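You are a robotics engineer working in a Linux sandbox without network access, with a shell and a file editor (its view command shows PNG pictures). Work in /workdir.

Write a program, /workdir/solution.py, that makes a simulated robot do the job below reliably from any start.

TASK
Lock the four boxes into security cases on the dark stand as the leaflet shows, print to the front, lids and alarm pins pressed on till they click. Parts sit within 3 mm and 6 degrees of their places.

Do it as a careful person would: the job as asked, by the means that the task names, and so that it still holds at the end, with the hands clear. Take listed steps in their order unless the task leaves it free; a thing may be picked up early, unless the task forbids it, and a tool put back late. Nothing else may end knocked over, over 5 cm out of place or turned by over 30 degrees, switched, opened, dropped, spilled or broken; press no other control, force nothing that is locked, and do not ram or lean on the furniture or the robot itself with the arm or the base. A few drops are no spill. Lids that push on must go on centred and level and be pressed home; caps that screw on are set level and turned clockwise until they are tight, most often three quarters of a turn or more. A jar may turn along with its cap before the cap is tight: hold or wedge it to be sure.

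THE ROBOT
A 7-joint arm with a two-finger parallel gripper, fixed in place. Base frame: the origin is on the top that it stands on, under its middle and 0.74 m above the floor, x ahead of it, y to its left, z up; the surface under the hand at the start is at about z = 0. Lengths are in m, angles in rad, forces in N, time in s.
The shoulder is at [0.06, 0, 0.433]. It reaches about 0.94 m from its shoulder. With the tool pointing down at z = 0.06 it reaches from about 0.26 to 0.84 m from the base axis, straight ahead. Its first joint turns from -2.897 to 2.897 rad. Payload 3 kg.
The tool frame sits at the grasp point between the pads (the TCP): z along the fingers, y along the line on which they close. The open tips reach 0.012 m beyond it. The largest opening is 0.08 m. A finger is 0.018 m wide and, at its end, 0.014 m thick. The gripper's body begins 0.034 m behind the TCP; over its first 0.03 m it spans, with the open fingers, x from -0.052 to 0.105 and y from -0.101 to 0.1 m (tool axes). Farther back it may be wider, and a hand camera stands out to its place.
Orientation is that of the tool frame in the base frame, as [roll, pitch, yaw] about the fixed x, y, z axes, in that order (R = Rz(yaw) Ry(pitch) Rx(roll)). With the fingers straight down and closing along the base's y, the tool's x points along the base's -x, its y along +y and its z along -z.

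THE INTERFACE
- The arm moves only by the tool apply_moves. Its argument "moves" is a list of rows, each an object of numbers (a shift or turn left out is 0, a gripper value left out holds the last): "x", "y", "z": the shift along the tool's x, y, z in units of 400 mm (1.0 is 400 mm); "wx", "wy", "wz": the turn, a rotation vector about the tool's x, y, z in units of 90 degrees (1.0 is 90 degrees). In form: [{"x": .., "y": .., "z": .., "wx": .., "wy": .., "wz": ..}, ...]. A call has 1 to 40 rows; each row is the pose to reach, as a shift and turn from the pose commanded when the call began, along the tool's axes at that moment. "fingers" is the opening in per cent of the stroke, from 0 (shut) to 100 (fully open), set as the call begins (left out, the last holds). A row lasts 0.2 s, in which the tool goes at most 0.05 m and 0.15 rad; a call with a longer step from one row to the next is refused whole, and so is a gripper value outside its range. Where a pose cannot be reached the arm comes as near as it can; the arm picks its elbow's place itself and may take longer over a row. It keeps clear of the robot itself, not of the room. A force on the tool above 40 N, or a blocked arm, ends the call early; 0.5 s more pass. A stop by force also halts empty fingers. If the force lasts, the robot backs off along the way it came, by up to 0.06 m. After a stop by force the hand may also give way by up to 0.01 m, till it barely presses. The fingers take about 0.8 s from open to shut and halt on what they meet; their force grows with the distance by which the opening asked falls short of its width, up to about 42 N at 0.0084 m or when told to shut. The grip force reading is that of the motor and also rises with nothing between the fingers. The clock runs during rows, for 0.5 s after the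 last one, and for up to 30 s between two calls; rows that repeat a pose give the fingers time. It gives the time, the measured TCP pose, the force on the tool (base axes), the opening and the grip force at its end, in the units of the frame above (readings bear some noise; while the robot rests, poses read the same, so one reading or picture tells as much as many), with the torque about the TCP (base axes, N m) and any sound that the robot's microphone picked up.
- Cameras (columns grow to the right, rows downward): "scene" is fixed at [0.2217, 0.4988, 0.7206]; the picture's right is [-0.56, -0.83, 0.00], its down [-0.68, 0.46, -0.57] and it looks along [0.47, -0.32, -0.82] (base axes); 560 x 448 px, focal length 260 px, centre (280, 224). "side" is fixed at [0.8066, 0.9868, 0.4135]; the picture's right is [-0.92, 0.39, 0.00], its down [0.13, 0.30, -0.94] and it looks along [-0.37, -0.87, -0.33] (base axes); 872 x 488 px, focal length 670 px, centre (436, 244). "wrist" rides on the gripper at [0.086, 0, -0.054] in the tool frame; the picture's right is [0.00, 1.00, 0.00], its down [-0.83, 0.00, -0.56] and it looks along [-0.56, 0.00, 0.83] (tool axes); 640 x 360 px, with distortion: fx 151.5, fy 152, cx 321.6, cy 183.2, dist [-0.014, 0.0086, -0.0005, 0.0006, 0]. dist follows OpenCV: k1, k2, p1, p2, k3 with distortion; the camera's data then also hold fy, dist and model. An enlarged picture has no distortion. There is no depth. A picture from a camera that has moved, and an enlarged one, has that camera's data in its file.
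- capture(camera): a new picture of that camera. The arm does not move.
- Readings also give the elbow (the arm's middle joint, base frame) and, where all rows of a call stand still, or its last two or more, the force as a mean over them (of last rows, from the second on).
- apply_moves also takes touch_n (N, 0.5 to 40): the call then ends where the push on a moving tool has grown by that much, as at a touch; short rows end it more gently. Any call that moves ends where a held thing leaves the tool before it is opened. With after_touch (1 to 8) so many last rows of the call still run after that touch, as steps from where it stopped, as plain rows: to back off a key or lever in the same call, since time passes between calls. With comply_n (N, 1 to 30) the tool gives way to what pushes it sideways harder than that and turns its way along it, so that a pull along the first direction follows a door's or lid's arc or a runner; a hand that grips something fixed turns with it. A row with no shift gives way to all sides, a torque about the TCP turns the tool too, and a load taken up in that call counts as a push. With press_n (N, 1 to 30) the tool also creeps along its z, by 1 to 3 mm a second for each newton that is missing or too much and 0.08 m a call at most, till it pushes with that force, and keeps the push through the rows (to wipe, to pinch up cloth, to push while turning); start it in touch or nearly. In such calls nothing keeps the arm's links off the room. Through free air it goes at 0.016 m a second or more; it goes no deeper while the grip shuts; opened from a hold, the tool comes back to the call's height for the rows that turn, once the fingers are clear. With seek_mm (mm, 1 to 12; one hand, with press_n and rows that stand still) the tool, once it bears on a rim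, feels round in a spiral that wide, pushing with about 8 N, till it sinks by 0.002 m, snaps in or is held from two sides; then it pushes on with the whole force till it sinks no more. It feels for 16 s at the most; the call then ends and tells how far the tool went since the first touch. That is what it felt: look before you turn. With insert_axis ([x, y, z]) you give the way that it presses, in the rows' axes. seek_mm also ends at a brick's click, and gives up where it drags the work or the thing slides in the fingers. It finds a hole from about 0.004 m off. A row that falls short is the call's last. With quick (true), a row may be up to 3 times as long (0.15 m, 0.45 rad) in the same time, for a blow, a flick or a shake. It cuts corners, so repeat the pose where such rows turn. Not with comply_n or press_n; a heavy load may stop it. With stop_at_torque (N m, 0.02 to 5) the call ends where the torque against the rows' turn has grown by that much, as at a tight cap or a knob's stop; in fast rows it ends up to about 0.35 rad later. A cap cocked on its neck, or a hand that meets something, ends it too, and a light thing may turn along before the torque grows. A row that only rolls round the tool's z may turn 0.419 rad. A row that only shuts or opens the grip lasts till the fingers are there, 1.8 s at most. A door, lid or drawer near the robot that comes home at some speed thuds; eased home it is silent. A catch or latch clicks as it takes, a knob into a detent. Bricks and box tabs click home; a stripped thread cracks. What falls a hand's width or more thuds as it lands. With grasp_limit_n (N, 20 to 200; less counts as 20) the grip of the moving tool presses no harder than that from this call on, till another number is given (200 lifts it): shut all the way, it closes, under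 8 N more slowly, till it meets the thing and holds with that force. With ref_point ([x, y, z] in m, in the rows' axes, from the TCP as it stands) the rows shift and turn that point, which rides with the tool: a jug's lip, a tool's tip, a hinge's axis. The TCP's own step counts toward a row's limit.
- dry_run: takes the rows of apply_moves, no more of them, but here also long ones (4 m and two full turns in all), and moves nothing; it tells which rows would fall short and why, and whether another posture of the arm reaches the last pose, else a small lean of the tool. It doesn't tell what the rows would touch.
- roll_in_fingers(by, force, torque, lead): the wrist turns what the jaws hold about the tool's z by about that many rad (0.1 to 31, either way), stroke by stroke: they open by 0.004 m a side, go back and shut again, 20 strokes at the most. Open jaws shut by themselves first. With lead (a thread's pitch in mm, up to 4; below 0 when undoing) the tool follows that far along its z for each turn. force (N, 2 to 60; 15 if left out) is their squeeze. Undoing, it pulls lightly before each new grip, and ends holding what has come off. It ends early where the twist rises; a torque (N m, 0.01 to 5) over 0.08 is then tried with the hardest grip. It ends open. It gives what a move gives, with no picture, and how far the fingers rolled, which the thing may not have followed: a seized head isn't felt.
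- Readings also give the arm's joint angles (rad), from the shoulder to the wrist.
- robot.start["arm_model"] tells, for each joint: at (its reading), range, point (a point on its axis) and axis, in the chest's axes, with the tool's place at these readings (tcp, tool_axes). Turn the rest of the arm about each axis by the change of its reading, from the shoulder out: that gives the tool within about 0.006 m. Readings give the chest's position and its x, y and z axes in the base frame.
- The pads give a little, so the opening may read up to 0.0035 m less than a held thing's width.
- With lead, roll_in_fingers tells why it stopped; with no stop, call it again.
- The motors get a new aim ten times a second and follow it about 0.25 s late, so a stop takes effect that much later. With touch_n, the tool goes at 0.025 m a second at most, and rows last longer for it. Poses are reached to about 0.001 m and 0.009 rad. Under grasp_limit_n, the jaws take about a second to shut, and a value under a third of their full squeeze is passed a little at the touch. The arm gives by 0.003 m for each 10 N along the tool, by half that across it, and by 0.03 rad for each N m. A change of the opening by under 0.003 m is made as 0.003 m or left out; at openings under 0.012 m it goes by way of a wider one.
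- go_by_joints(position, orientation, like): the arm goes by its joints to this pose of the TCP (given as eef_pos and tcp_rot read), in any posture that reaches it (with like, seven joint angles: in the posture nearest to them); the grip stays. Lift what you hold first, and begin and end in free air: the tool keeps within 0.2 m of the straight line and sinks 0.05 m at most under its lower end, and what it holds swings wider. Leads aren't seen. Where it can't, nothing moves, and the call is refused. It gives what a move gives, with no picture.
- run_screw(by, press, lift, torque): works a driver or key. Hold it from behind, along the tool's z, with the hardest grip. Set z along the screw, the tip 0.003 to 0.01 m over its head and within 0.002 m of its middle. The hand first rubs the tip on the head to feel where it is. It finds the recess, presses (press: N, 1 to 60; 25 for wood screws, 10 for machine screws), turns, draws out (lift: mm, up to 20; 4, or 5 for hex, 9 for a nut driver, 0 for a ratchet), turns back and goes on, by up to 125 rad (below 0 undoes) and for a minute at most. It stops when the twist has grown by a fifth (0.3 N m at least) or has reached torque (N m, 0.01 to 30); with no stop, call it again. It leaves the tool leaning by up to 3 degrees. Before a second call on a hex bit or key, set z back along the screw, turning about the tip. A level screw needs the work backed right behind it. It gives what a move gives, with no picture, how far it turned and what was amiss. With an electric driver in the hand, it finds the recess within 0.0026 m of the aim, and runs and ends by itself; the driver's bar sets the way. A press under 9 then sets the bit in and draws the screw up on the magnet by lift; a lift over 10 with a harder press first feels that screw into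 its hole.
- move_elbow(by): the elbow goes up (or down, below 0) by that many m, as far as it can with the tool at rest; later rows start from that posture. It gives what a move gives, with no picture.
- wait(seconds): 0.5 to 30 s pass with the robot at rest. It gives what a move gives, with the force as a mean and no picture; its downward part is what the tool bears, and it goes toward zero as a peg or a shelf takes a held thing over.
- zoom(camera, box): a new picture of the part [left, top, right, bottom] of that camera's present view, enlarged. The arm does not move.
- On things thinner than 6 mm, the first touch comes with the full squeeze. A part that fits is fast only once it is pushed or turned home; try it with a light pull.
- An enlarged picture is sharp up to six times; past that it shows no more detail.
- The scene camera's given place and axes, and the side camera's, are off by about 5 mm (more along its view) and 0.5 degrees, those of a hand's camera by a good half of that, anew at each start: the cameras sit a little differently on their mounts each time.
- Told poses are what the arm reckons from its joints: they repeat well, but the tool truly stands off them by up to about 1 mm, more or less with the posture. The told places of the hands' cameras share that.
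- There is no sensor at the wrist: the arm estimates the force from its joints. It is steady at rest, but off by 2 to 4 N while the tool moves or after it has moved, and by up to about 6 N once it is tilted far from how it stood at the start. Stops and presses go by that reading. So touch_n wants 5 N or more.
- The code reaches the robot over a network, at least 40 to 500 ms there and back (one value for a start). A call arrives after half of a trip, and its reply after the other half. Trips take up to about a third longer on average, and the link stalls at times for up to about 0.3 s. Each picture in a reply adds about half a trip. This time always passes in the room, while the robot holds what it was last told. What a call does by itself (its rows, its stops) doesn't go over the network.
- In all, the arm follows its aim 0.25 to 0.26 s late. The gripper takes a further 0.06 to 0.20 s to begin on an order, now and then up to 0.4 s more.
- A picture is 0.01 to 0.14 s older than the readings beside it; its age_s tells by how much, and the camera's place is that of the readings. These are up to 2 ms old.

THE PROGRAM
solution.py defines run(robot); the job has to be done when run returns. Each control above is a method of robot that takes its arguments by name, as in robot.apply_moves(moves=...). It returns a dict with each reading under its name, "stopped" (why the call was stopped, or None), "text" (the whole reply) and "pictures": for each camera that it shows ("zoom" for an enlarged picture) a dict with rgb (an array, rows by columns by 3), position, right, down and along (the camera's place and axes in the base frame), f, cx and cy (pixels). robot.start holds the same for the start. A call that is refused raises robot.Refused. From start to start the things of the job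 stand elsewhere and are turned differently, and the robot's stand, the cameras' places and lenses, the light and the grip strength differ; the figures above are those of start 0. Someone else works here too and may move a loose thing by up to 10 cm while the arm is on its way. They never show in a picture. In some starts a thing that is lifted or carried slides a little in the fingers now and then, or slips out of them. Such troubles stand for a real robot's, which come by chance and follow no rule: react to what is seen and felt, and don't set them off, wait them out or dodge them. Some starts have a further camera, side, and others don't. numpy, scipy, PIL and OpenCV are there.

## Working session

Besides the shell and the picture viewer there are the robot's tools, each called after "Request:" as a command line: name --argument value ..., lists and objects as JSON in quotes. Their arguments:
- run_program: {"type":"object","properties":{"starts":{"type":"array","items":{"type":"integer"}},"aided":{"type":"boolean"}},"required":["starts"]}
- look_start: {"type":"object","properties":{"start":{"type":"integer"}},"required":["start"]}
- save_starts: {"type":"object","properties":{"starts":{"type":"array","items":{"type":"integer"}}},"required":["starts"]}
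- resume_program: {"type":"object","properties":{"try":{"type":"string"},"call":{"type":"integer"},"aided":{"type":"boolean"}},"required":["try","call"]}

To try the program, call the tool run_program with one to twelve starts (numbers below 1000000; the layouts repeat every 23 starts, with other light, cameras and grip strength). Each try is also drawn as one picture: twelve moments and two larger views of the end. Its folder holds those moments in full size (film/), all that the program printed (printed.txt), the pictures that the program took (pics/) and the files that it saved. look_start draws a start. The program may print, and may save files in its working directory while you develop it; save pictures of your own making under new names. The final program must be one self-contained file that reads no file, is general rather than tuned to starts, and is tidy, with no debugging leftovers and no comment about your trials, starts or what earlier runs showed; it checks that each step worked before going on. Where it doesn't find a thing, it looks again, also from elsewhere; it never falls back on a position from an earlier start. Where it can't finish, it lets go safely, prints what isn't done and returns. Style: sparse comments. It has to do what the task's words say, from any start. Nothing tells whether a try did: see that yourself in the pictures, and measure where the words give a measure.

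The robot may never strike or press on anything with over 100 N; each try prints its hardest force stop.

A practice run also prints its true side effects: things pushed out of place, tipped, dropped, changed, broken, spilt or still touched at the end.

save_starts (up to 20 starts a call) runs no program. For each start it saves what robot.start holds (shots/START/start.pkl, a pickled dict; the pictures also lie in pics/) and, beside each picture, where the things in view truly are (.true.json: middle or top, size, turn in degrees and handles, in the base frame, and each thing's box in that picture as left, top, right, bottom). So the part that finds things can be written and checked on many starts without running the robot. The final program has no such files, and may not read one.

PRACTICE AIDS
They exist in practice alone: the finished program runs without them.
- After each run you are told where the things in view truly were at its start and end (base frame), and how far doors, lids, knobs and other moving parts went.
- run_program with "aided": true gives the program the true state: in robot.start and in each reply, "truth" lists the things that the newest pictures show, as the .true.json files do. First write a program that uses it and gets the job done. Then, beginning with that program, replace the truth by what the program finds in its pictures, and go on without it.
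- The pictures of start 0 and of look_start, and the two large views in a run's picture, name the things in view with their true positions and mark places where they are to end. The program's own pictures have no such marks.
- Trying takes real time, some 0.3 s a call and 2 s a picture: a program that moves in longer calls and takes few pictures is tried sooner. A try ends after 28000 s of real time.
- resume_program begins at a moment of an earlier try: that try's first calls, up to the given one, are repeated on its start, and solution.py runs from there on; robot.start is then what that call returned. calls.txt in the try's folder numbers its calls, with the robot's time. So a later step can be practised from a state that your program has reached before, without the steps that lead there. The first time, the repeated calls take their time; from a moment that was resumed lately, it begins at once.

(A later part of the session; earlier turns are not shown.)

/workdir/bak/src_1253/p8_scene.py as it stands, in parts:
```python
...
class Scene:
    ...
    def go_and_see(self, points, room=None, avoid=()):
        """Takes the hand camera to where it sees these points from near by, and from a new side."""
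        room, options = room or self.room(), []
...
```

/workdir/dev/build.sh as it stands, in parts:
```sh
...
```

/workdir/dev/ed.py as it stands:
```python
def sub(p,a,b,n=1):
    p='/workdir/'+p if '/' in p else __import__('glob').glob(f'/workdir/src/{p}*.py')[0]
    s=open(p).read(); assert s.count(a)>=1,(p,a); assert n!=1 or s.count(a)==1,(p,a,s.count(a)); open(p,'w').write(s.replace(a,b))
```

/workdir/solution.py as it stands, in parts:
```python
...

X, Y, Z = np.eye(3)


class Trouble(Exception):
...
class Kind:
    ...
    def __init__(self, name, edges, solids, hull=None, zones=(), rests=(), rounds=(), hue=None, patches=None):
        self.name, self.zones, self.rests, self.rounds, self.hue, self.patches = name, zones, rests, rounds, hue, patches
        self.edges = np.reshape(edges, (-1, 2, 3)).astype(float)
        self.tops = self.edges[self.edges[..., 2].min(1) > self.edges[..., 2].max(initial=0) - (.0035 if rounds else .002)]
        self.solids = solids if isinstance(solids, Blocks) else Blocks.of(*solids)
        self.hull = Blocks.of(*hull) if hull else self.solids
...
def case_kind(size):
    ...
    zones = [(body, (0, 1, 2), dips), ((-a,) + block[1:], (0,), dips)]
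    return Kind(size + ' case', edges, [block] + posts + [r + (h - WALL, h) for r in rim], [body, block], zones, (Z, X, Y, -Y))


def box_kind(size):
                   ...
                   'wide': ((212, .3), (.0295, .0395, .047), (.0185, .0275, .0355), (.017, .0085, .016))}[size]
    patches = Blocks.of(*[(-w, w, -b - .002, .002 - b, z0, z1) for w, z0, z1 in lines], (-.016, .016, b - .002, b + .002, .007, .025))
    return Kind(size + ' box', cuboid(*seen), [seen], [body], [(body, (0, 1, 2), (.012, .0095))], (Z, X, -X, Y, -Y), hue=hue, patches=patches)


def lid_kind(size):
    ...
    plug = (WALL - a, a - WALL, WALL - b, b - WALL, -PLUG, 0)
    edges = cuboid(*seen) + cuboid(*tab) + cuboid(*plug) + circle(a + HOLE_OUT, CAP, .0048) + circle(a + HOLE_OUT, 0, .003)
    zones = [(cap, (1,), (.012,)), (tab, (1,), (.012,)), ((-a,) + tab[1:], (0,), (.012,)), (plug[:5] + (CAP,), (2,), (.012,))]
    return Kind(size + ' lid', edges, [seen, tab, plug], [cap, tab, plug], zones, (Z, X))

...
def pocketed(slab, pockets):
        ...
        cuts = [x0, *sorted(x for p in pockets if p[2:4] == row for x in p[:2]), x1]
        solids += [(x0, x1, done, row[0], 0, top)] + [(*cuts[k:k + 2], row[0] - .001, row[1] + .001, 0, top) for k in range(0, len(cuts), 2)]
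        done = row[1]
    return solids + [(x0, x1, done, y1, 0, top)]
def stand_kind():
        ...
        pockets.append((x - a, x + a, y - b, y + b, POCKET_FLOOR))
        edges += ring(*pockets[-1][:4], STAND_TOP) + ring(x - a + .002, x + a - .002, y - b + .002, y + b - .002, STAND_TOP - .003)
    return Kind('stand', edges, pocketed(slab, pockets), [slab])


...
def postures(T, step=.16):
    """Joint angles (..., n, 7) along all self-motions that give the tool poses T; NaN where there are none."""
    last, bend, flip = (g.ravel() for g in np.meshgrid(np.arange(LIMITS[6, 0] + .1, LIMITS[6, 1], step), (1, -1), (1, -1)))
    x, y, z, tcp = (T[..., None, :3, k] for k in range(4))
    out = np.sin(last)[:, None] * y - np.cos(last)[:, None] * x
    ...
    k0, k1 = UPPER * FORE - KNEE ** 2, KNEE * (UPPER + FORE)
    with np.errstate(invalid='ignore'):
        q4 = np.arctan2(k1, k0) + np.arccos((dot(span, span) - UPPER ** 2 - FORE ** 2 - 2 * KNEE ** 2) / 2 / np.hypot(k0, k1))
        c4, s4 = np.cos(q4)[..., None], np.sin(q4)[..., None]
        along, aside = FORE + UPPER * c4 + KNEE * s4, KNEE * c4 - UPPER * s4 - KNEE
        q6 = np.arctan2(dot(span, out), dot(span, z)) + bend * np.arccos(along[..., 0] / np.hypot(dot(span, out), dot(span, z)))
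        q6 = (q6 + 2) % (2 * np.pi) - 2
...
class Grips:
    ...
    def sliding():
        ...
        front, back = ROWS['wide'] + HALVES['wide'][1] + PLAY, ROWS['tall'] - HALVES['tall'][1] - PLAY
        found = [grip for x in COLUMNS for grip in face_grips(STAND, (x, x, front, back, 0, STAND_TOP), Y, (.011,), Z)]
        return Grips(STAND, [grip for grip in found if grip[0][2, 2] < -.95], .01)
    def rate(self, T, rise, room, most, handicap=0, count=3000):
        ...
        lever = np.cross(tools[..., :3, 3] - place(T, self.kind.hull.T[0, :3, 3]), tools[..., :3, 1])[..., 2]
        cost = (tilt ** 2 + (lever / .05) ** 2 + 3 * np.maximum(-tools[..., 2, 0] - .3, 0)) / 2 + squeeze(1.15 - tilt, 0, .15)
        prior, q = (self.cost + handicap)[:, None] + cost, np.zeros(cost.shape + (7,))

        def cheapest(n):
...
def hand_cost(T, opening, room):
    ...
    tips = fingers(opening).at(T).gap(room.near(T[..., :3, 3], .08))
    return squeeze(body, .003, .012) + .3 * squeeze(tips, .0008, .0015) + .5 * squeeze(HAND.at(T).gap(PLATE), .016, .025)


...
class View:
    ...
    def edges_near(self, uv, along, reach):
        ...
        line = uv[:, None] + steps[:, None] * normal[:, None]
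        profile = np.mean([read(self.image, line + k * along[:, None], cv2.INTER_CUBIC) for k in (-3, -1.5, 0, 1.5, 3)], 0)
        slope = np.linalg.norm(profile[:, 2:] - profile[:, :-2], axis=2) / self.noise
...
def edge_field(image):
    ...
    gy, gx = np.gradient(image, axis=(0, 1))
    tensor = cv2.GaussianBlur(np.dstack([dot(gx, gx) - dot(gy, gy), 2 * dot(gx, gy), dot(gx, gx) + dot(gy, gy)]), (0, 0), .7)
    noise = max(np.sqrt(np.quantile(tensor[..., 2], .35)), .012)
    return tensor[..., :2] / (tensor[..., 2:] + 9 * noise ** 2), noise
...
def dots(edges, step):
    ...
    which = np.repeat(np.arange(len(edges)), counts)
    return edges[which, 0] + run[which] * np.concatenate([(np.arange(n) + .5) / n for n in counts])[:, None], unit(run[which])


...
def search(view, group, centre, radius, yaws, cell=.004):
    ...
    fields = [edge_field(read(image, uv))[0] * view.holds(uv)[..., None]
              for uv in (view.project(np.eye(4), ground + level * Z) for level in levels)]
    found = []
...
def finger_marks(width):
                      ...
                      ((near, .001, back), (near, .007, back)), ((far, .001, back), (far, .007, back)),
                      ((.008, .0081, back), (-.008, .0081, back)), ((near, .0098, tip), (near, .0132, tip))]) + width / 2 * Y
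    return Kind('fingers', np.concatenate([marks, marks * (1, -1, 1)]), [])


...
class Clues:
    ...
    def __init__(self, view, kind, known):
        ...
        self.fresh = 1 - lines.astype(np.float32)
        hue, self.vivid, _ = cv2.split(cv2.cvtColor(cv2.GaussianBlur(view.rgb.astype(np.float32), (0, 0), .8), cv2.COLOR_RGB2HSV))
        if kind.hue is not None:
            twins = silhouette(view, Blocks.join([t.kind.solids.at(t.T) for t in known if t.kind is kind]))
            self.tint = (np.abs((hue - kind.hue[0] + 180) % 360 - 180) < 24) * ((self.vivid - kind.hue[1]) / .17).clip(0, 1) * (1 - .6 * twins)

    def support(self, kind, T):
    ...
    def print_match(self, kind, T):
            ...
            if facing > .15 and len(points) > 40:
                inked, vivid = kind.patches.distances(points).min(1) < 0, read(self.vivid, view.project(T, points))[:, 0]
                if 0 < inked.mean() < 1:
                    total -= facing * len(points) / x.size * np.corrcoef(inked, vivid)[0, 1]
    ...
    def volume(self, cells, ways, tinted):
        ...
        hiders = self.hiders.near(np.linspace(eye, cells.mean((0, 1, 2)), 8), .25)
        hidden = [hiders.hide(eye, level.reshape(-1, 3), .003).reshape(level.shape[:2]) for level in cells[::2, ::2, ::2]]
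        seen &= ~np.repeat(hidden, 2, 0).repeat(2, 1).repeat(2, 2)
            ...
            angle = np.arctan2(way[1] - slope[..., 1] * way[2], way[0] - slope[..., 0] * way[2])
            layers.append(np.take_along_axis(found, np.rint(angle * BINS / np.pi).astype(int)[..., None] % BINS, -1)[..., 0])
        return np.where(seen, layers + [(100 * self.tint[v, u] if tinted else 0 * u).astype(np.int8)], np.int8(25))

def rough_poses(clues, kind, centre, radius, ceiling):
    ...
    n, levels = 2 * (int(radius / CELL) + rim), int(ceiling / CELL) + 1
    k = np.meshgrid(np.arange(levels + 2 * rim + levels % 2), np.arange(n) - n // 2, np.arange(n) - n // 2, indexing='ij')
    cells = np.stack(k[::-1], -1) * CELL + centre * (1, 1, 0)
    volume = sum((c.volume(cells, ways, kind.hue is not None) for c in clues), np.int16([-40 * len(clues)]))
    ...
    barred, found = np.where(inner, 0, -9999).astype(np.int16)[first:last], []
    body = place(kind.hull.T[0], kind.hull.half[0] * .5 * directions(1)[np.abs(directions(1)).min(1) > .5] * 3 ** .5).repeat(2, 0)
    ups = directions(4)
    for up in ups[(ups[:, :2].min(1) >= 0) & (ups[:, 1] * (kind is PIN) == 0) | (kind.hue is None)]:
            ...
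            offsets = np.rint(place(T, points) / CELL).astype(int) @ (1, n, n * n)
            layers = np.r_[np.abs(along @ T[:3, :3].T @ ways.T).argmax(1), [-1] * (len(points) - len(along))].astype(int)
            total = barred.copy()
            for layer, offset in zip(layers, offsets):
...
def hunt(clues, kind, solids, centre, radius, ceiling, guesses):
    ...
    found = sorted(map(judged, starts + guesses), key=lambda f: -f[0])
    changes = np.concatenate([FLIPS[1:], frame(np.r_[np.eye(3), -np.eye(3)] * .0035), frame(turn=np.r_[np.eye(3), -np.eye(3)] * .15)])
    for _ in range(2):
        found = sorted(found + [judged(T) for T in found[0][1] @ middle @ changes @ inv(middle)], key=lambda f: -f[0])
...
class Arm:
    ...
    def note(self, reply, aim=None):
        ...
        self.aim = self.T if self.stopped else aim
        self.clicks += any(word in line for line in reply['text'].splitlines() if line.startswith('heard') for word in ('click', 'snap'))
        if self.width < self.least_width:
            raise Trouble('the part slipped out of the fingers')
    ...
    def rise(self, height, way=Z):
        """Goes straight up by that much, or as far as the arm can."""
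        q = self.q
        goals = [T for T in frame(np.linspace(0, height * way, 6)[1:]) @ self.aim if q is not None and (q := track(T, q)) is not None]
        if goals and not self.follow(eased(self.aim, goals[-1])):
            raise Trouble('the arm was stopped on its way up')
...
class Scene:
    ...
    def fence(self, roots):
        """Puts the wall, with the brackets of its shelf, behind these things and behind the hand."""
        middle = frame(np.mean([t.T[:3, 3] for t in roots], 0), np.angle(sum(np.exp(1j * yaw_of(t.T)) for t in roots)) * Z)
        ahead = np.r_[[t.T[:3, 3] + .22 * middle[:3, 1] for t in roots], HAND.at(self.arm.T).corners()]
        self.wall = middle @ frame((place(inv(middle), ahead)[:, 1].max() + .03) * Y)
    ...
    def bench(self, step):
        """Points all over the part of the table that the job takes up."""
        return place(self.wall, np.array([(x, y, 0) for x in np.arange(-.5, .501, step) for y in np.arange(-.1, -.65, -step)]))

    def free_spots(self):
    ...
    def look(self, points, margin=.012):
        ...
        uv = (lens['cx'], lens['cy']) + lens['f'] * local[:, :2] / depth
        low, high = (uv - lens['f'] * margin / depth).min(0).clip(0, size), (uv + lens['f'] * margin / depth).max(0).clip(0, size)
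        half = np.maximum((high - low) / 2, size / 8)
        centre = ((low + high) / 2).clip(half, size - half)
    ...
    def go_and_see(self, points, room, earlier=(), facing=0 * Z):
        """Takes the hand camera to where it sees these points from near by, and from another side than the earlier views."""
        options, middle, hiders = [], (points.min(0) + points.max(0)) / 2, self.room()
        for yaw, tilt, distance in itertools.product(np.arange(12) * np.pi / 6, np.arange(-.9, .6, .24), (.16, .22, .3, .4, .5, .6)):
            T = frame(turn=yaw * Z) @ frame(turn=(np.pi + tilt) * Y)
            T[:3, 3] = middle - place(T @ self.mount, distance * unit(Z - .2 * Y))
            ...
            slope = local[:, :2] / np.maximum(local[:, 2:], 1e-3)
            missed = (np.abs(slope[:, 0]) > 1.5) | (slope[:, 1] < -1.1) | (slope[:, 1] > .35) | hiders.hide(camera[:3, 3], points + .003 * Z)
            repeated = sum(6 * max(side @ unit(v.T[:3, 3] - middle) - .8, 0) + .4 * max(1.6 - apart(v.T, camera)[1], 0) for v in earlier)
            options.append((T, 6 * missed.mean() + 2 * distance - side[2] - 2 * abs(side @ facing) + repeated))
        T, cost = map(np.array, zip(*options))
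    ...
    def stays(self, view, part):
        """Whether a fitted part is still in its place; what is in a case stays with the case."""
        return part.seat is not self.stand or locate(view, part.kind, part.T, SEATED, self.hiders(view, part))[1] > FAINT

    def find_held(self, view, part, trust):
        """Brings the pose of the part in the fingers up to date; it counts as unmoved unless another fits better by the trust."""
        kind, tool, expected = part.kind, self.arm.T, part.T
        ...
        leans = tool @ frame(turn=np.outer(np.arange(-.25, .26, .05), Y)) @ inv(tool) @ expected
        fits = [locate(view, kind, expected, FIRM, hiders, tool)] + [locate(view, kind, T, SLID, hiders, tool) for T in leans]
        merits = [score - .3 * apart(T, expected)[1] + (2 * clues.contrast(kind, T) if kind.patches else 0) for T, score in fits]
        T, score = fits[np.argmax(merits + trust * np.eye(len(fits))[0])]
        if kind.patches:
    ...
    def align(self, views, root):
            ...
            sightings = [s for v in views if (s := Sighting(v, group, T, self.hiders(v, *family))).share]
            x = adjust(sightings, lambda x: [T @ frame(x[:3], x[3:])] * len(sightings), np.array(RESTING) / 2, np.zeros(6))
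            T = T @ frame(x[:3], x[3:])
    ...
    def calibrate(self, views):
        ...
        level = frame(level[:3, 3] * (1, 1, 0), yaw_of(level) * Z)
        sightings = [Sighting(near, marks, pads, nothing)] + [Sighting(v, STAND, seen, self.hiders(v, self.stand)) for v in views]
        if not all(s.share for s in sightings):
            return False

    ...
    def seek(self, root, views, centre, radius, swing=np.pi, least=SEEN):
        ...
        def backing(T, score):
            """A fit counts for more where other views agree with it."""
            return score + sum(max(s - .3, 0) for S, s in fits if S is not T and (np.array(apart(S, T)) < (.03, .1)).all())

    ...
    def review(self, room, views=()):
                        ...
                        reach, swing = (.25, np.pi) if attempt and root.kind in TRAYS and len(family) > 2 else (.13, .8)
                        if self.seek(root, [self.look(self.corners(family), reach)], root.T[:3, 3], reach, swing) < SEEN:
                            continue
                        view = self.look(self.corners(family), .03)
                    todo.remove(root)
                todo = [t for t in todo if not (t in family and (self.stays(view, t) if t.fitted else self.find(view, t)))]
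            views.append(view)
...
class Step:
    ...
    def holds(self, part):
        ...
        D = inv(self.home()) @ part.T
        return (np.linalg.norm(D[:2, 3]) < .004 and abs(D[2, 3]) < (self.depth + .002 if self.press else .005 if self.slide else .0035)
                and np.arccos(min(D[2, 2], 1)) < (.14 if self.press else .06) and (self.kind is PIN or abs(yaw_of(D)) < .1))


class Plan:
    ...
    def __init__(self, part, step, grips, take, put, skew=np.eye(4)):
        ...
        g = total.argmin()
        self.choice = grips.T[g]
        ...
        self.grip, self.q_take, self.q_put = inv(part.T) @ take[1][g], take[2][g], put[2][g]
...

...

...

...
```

```bash
cd /workdir/dev && python3 - <<'E'
from ed import sub
def wrap(p, line_part, at, indent):
    """break the line containing line_part before the text `at`"""
    import glob
    f=glob.glob(f'/workdir/src/{p}*.py')[0]; L=open(f).read().split('\n')
    ks=[k for k,l in enumerate(L) if line_part in l and len(l)>120]; assert len(ks)==1,(p,line_part,ks)
    l=L[ks[0]]; i=l.index(at); head=l[:i].rstrip()
    if indent is None:
        st=[]
        for j,c in enumerate(head):
            if c in '([{': st.append(j)
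            elif c in ')]}': st.pop()
        assert st,(p,line_part); indent=st[-1]+1
    L[ks[0]:ks[0]+1]=[head,' '*indent+l[i:]]
    open(f,'w').write('\n'.join(L))
sub('p2','''        self.name, self.zones, self.rests, self.rounds, self.hue, self.patches = name, zones, rests, rounds, hue, patches
''','''        self.name, self.zones, self.rests = name, zones, rests
        self.rounds, self.hue, self.patches = rounds, hue, patches
''')
sub('p2','''        self.tops = self.edges[self.edges[..., 2].min(1) > self.edges[..., 2].max(initial=0) - (.0035 if rounds else .002)]
''','''        heights = self.edges[..., 2]
        self.tops = self.edges[heights.min(1) > heights.max(initial=0) - (.0035 if rounds else .002)]
''')
sub('p2','''    return Kind(size + ' case', edges, [block] + posts + [r + (h - WALL, h) for r in rim], [body, block], zones, (Z, X, Y, -Y))
''','''    solids = [block] + posts + [r + (h - WALL, h) for r in rim]
    return Kind(size + ' case', edges, solids, [body, block], zones, (Z, X, Y, -Y))
''')
wrap('p2','patches = Blocks.of(*[','(-.016, .016, b',None)
sub('p2','''    return Kind(size + ' box', cuboid(*seen), [seen], [body], [(body, (0, 1, 2), (.012, .0095))], (Z, X, -X, Y, -Y), hue=hue, patches=patches)
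''','''    zones = [(body, (0, 1, 2), (.012, .0095))]
    return Kind(size + ' box', cuboid(*seen), [seen], [body], zones, (Z, X, -X, Y, -Y), hue=hue, patches=patches)
''')
sub('p2','''    edges = cuboid(*seen) + cuboid(*tab) + cuboid(*plug) + circle(a + HOLE_OUT, CAP, .0048) + circle(a + HOLE_OUT, 0, .003)
''','''    edges = cuboid(*seen) + cuboid(*tab) + cuboid(*plug)
    edges += circle(a + HOLE_OUT, CAP, .0048) + circle(a + HOLE_OUT, 0, .003)
''')
wrap('p2','zones = [(cap, (1,)','((-a,) + tab',None)
sub('p2','''        solids += [(x0, x1, done, row[0], 0, top)] + [(*cuts[k:k + 2], row[0] - .001, row[1] + .001, 0, top) for k in range(0, len(cuts), 2)]
''','''        solids.append((x0, x1, done, row[0], 0, top))
        solids += [(*cuts[k:k + 2], row[0] - .001, row[1] + .001, 0, top) for k in range(0, len(cuts), 2)]
''')
sub('p2','''        edges += ring(*pockets[-1][:4], STAND_TOP) + ring(x - a + .002, x + a - .002, y - b + .002, y + b - .002, STAND_TOP - .003)
''','''        edges += ring(*pockets[-1][:4], STAND_TOP)
        edges += ring(x - a + .002, x + a - .002, y - b + .002, y + b - .002, STAND_TOP - .003)
''')
sub('p3','''    last, bend, flip = (g.ravel() for g in np.meshgrid(np.arange(LIMITS[6, 0] + .1, LIMITS[6, 1], step), (1, -1), (1, -1)))
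''','''    rolls = np.arange(LIMITS[6, 0] + .1, LIMITS[6, 1], step)
    last, bend, flip = (g.ravel() for g in np.meshgrid(rolls, (1, -1), (1, -1)))
''')
sub('p3','''    with np.errstate(invalid='ignore'):
        q4 = np.arctan2(k1, k0) + np.arccos((dot(span, span) - UPPER ** 2 - FORE ** 2 - 2 * KNEE ** 2) / 2 / np.hypot(k0, k1))
''','''    stretch = dot(span, span) - UPPER ** 2 - FORE ** 2 - 2 * KNEE ** 2
    span_out, span_z = dot(span, out), dot(span, z)
    with np.errstate(invalid='ignore'):
        q4 = np.arctan2(k1, k0) + np.arccos(stretch / 2 / np.hypot(k0, k1))
''')
sub('p3','''np.arctan2(dot(span, out), dot(span, z)) + bend * np.arccos(along[..., 0] / np.hypot(dot(span, out), dot(span, z)))''','''np.arctan2(span_out, span_z) + bend * np.arccos(along[..., 0] / np.hypot(span_out, span_z))''')
sub('p4','''        cost = (tilt ** 2 + (lever / .05) ** 2 + 3 * np.maximum(-tools[..., 2, 0] - .3, 0)) / 2 + squeeze(1.15 - tilt, 0, .15)
''','''        cost = (tilt ** 2 + (lever / .05) ** 2 + 3 * np.maximum(-tools[..., 2, 0] - .3, 0)) / 2
        cost += squeeze(1.15 - tilt, 0, .15)
''')
sub('p4','''    return squeeze(body, .003, .012) + .3 * squeeze(tips, .0008, .0015) + .5 * squeeze(HAND.at(T).gap(PLATE), .016, .025)
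''','''    plate = HAND.at(T).gap(PLATE)
    return squeeze(body, .003, .012) + .3 * squeeze(tips, .0008, .0015) + .5 * squeeze(plate, .016, .025)
''')
wrap('p5','profile = np.mean(','for k in (-3',None)
sub('p5','''    tensor = cv2.GaussianBlur(np.dstack([dot(gx, gx) - dot(gy, gy), 2 * dot(gx, gy), dot(gx, gx) + dot(gy, gy)]), (0, 0), .7)
''','''    xx, xy, yy = dot(gx, gx), dot(gx, gy), dot(gy, gy)
    tensor = cv2.GaussianBlur(np.dstack([xx - yy, 2 * xy, xx + yy]), (0, 0), .7)
''')
sub('p5','''    return edges[which, 0] + run[which] * np.concatenate([(np.arange(n) + .5) / n for n in counts])[:, None], unit(run[which])
''','''    fractions = np.concatenate([(np.arange(n) + .5) / n for n in counts])
    return edges[which, 0] + run[which] * fractions[:, None], unit(run[which])
''')
sub('p5','''(near, .0132, tip))]) + width / 2 * Y
''','''(near, .0132, tip))])
    marks += width / 2 * Y
''')
sub('p6','''        hue, self.vivid, _ = cv2.split(cv2.cvtColor(cv2.GaussianBlur(view.rgb.astype(np.float32), (0, 0), .8), cv2.COLOR_RGB2HSV))
''','''        smooth = cv2.GaussianBlur(view.rgb.astype(np.float32), (0, 0), .8)
        hue, self.vivid, _ = cv2.split(cv2.cvtColor(smooth, cv2.COLOR_RGB2HSV))
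''')
sub('p6','''            self.tint = (np.abs((hue - kind.hue[0] + 180) % 360 - 180) < 24) * ((self.vivid - kind.hue[1]) / .17).clip(0, 1) * (1 - .6 * twins)
''','''            alike = np.abs((hue - kind.hue[0] + 180) % 360 - 180) < 24
            self.tint = alike * ((self.vivid - kind.hue[1]) / .17).clip(0, 1) * (1 - .6 * twins)
''')
sub('p6','''                inked, vivid = kind.patches.distances(points).min(1) < 0, read(self.vivid, view.project(T, points))[:, 0]
''','''                inked = kind.patches.distances(points).min(1) < 0
                vivid = read(self.vivid, view.project(T, points))[:, 0]
''')
wrap('p6','hidden = [hiders.hide','for level in',None)
sub('p6','''            layers.append(np.take_along_axis(found, np.rint(angle * BINS / np.pi).astype(int)[..., None] % BINS, -1)[..., 0])
''','''            bins = np.rint(angle * BINS / np.pi).astype(int) % BINS
            layers.append(np.take_along_axis(found, bins[..., None], -1)[..., 0])
''')
sub('p6','''    k = np.meshgrid(np.arange(levels + 2 * rim + levels % 2), np.arange(n) - n // 2, np.arange(n) - n // 2, indexing='ij')
''','''    ticks = np.arange(n) - n // 2
    k = np.meshgrid(np.arange(levels + 2 * rim + levels % 2), ticks, ticks, indexing='ij')
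''')
sub('p6','''    body = place(kind.hull.T[0], kind.hull.half[0] * .5 * directions(1)[np.abs(directions(1)).min(1) > .5] * 3 ** .5).repeat(2, 0)
''','''    body = Blocks(kind.hull.T[:1], kind.hull.half[:1] / 2).corners().repeat(2, 0)
''')
sub('p6','''            layers = np.r_[np.abs(along @ T[:3, :3].T @ ways.T).argmax(1), [-1] * (len(points) - len(along))].astype(int)
''','''            layers = np.full(len(points), -1)
            layers[:len(along)] = np.abs(along @ T[:3, :3].T @ ways.T).argmax(1)
''')
sub('p6','''    changes = np.concatenate([FLIPS[1:], frame(np.r_[np.eye(3), -np.eye(3)] * .0035), frame(turn=np.r_[np.eye(3), -np.eye(3)] * .15)])
''','''    changes = np.concatenate([FLIPS[1:], frame(SIDES * .0035), frame(turn=SIDES * .15)])
''')
sub('p1','''X, Y, Z = np.eye(3)
''','''X, Y, Z = np.eye(3)
SIDES = np.array([X, Y, Z, -X, -Y, -Z])
''')
sub('p9','present = max(np.r_[np.eye(3), -np.eye(3)], key','present = max(SIDES, key')
sub('p7','''        self.clicks += any(word in line for line in reply['text'].splitlines() if line.startswith('heard') for word in ('click', 'snap'))
''','''        sounds = [line for line in reply['text'].splitlines() if line.startswith('heard')]
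        self.clicks += any('click' in line or 'snap' in line for line in sounds)
''')
sub('p7','''        q = self.q
        goals = [T for T in frame(np.linspace(0, height * way, 6)[1:]) @ self.aim if q is not None and (q := track(T, q)) is not None]
''','''        q, line = self.q, frame(np.linspace(0, height * way, 6)[1:]) @ self.aim
        goals = [T for T in line if q is not None and (q := track(T, q)) is not None]
''')
sub('p8','''        middle = frame(np.mean([t.T[:3, 3] for t in roots], 0), np.angle(sum(np.exp(1j * yaw_of(t.T)) for t in roots)) * Z)
''','''        yaw = np.angle(sum(np.exp(1j * yaw_of(t.T)) for t in roots))
        middle = frame(np.mean([t.T[:3, 3] for t in roots], 0), yaw * Z)
''')
sub('p8','''        return place(self.wall, np.array([(x, y, 0) for x in np.arange(-.5, .501, step) for y in np.arange(-.1, -.65, -step)]))
''','''        grid = [(x, y, 0) for x in np.arange(-.5, .501, step) for y in np.arange(-.1, -.65, -step)]
        return place(self.wall, np.array(grid))
''')
sub('p8','''        low, high = (uv - lens['f'] * margin / depth).min(0).clip(0, size), (uv + lens['f'] * margin / depth).max(0).clip(0, size)
''','''        rim = lens['f'] * margin / depth
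        low, high = (uv - rim).min(0).clip(0, size), (uv + rim).max(0).clip(0, size)
''')
sub('p8','"""Takes the hand camera to where it sees these points from near by, and from another side than the earlier views."""','"""Takes the hand camera to where it sees these points from near by, and from a new side."""')
sub('p8','''        for yaw, tilt, distance in itertools.product(np.arange(12) * np.pi / 6, np.arange(-.9, .6, .24), (.16, .22, .3, .4, .5, .6)):
''','''        yaws, tilts = np.arange(12) * np.pi / 6, np.arange(-.9, .6, .24)
        for yaw, tilt, distance in itertools.product(yaws, tilts, (.16, .22, .3, .4, .5, .6)):
''')
sub('p8','''(slope[:, 1] > .35) | hiders.hide(camera[:3, 3], points + .003 * Z)
''','''(slope[:, 1] > .35)
            missed |= hiders.hide(camera[:3, 3], points + .003 * Z)
''')
wrap('p8','repeated = sum(','+ .4 * max(1.6',None)
sub('p8','''        return part.seat is not self.stand or locate(view, part.kind, part.T, SEATED, self.hiders(view, part))[1] > FAINT
''','''        if part.seat is not self.stand:
            return True
        return locate(view, part.kind, part.T, SEATED, self.hiders(view, part))[1] > FAINT
''')
sub('p8','"""Brings the pose of the part in the fingers up to date; it counts as unmoved unless another fits better by the trust."""','"""Brings the held part\'s pose up to date; it counts as unmoved unless another fits better by the trust."""')
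sub('p8','''        fits = [locate(view, kind, expected, FIRM, hiders, tool)] + [locate(view, kind, T, SLID, hiders, tool) for T in leans]
''','''        fits = [locate(view, kind, expected, FIRM, hiders, tool)]
        fits += [locate(view, kind, T, SLID, hiders, tool) for T in leans]
''')
wrap('p8','merits = [score','for T, score in fits',None)
wrap('p8','x = adjust(sightings, lambda x: [T @','np.array(RESTING)',None)
sub('p8','''        sightings = [Sighting(near, marks, pads, nothing)] + [Sighting(v, STAND, seen, self.hiders(v, self.stand)) for v in views]
''','''        sightings = [Sighting(near, marks, pads, nothing)]
        sightings += [Sighting(v, STAND, seen, self.hiders(v, self.stand)) for v in views]
''')
wrap('p8','return score + sum(max','if S is not T',None)
sub('p8','''                        if self.seek(root, [self.look(self.corners(family), reach)], root.T[:3, 3], reach, swing) < SEEN:
''','''                        wide = self.look(self.corners(family), reach)
                        if self.seek(root, [wide], root.T[:3, 3], reach, swing) < SEEN:
''')
wrap('p8','todo = [t for t in todo if not (t in family','if not (t in family',None)
sub('p9','''        return (np.linalg.norm(D[:2, 3]) < .004 and abs(D[2, 3]) < (self.depth + .002 if self.press else .005 if self.slide else .0035)
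                and np.arccos(min(D[2, 2], 1)) < (.14 if self.press else .06) and (self.kind is PIN or abs(yaw_of(D)) < .1))
''','''        height, lean = (self.depth + .002, .14) if self.press else (.005 if self.slide else .0035, .06)
        return (np.linalg.norm(D[:2, 3]) < .004 and abs(D[2, 3]) < height and np.arccos(min(D[2, 2], 1)) < lean
                and (self.kind is PIN or abs(yaw_of(D)) < .1))
''')
sub('p9','''        self.choice = grips.T[g]
        self.part, self.step, self.cost, self.width, self.opening = part, step, total[g], grips.width[g], grips.opening[g]
''','''        self.part, self.step, self.cost = part, step, total[g]
        self.choice, self.width, self.opening = grips.T[g], grips.width[g], grips.opening[g]
''')
wrap('p9','return [Step(kind, lid, frame((a + HOLE_OUT','for size, (a',None)
wrap('p9','return [Step(kind, self.scene.stand','for x in COLUMNS',None)
wrap('p9','best = min(([table','key=lambda plans',None)
sub('p9','"""A plan that sets a part down so that it is easier to take to these steps, unless the direct plan is as good."""','"""A plan that sets a part down where it is easier to take to these steps, or the direct one if as good."""')
sub('p9','''                onward = min((row[0].cost for row in self.imagine([part], [later], steps, 4)), default=0) if steps else 0
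''','''                onward = min(row[0].cost for row in self.imagine([part], [later], steps, 4)) if steps else 0
''')
sub('p9','"""Sets aside, on the emptied side of the case tray, the wide lids that the tall cases would leave no room to take."""','"""Moves to the emptied side of the case tray the wide lids that the tall cases would bar the hand from."""')
wrap('p9',"steps = [Step(kind, t, frame(HALVES['wide']",'for t in scene.things',None)
wrap('p9',"spots = [Step(kind, tray, frame((x, -.035",'for x in (.1',None)
sub('p9','''"""If a pin's place is too near the robot's trunk for the hand, a plan that slides the empty stand out a little."""''','''"""A plan that slides the empty stand out a little, if a pin's place is too near the trunk for the hand."""''')
sub('p9','''        cost = 300 * lack(goals) + squeeze(gaps, .005, .015) + np.where(x * x + y * y < 1.3, x * x + y * y + turn * turn, np.inf)[:, 0] / 2
''','''        change = np.where(x * x + y * y < 1.3, x * x + y * y + turn * turn, np.inf)[:, 0]
        cost = 300 * lack(goals) + squeeze(gaps, .005, .015) + change / 2
''')
sub('p9','''        plan = Plan(stand, step, grips, *[grips.rate(T, HOVER, scene.room(stand), np.inf) for T in (stand.T, step.home())])
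''','''        take, put = (grips.rate(T, HOVER, scene.room(stand), np.inf) for T in (stand.T, step.home()))
        plan = Plan(stand, step, grips, take, put)
''')
sub('p9','''        if not (any(scene.find(view, part, spread) and step.holds(part) for spread in (SNUG, PLACED)) if step.final else scene.find(view, part)):
''','''        spreads = (SNUG, PLACED) if step.final else (STANDING,)
        if not any(scene.find(view, part, spread) and (step.holds(part) or not step.final) for spread in spreads):
''')
sub('p9','''        counts = {kind.name: (4 if kind is PIN else 2) - sum(t.kind is kind and t.fitted for t in self.scene.things) for kind in ORDER}
''','''        fitted = [t.kind for t in self.scene.things if t.fitted]
        counts = {kind.name: (4 if kind is PIN else 2) - fitted.count(kind) for kind in ORDER}
''')
E
cd /workdir; dev/build.sh final; awk 'length>120' solution.py; diff <(cat bak/src_0210/p*.py) solution.py | grep -c '^>' ; cd dev; python3 - <<'E'
from lay import *
a=load('/workdir/bak/src_0210/p*.py'); b=load()
for n in ['STAND','PIN','LEAFLET']+[f'{g}[{s!r}]' for g in('CASES','BOXES','LIDS') for s in('tall','wide')]+[f'TRAYS[{i}]' for i in range(3)]:
    A,B=eval(n,vars(a)),eval(n,vars(b))
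    assert all(np.array_equal(x,y) for x,y in [(A.edges,B.edges),(A.tops,B.tops),(A.solids.T,B.solids.T),(A.solids.half,B.solids.half),(A.hull.T,B.hull.T)]) and str(A.zones)==str(B.zones),n
    k=A; old=a.place(k.hull.T[0], k.hull.half[0] * .5 * a.directions(1)[np.abs(a.directions(1)).min(1) > .5] * 3 ** .5)
    assert np.allclose(old,b.Blocks(k.hull.T[:1], k.hull.half[:1] / 2).corners()),n
T=a.forward(np.array([.3,.2,.1,2,.2,.9,.1]))[0]
assert np.allclose(a.postures(T),b.postures(T),equal_nan=True)
assert np.array_equal(a.finger_marks(.05).edges,b.finger_marks(.05).edges)
print('same')
E
timeout 300 python3 rehunt.py 036_start71 2>&1 | cut -c1-200
```

```text
1940 solution.py
116
same
[9, 10, 11] pin was 0.53 [ 174. -180.   44.] up [0.11 0.06 0.99] now 0.53 [ 174. -180.   44.] up [0.11 0.06 0.99] gap -25.2 cpu 7
[9, 10, 11, 12, 13] pin was 0.60 [ 175. -180.   44.] up [ 0.14 -0.12  0.98] now 0.60 [ 175. -180.   44.] up [ 0.14 -0.12  0.98] gap -25.6 cpu 5
[26, 27, 28] pin was 0.00 [ 226. -183.   49.] up [-0.04 -0.06  1.  ] now 0.00 [ 226. -183.   49.] up [-0.04 -0.06  1.  ] gap -18.4 cpu 7
[26, 27, 28] pin was 0.81 [ 325. -267.  133.] up [-0.01  0.01  1.  ] now 0.81 [ 325. -267.  133.] up [-0.01  0.01  1.  ] gap -12.6 cpu 9
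[26, 27, 28, 29, 30] pin was 0.76 [ 324. -268.  132.] up [-0.01  0.01  1.  ] now 0.76 [ 324. -268.  132.] up [-0.01  0.01  1.  ] gap -12.1 cpu 6
MB 387
```

```bash
cd /workdir/dev && python3 - <<'E'
from ed import sub
sub('p9','''            except Trouble as trouble:
                print(trouble)
                self.recover(trouble)''','''            except (Trouble, self.arm.robot.Refused) as trouble:
                print(trouble)
                self.recover(trouble)''')
sub('p9','''        except (Trouble, robot.Refused) as trouble:
            print(trouble)
    print(''','''        except Exception as error:
            print(f'Stopped: {error}')
    print(''')
E
cd /workdir; cat >> dev/main.py <<'E'
_work = Job.work
def _w2(self):
    try: _work(self)
    except Exception:
        import traceback; _log('PRINT TRACEBACK', traceback.format_exc()); raise
Job.work = _w2
E
dev/build.sh dev dev/main.py
```

```text
2060 solution.py
```

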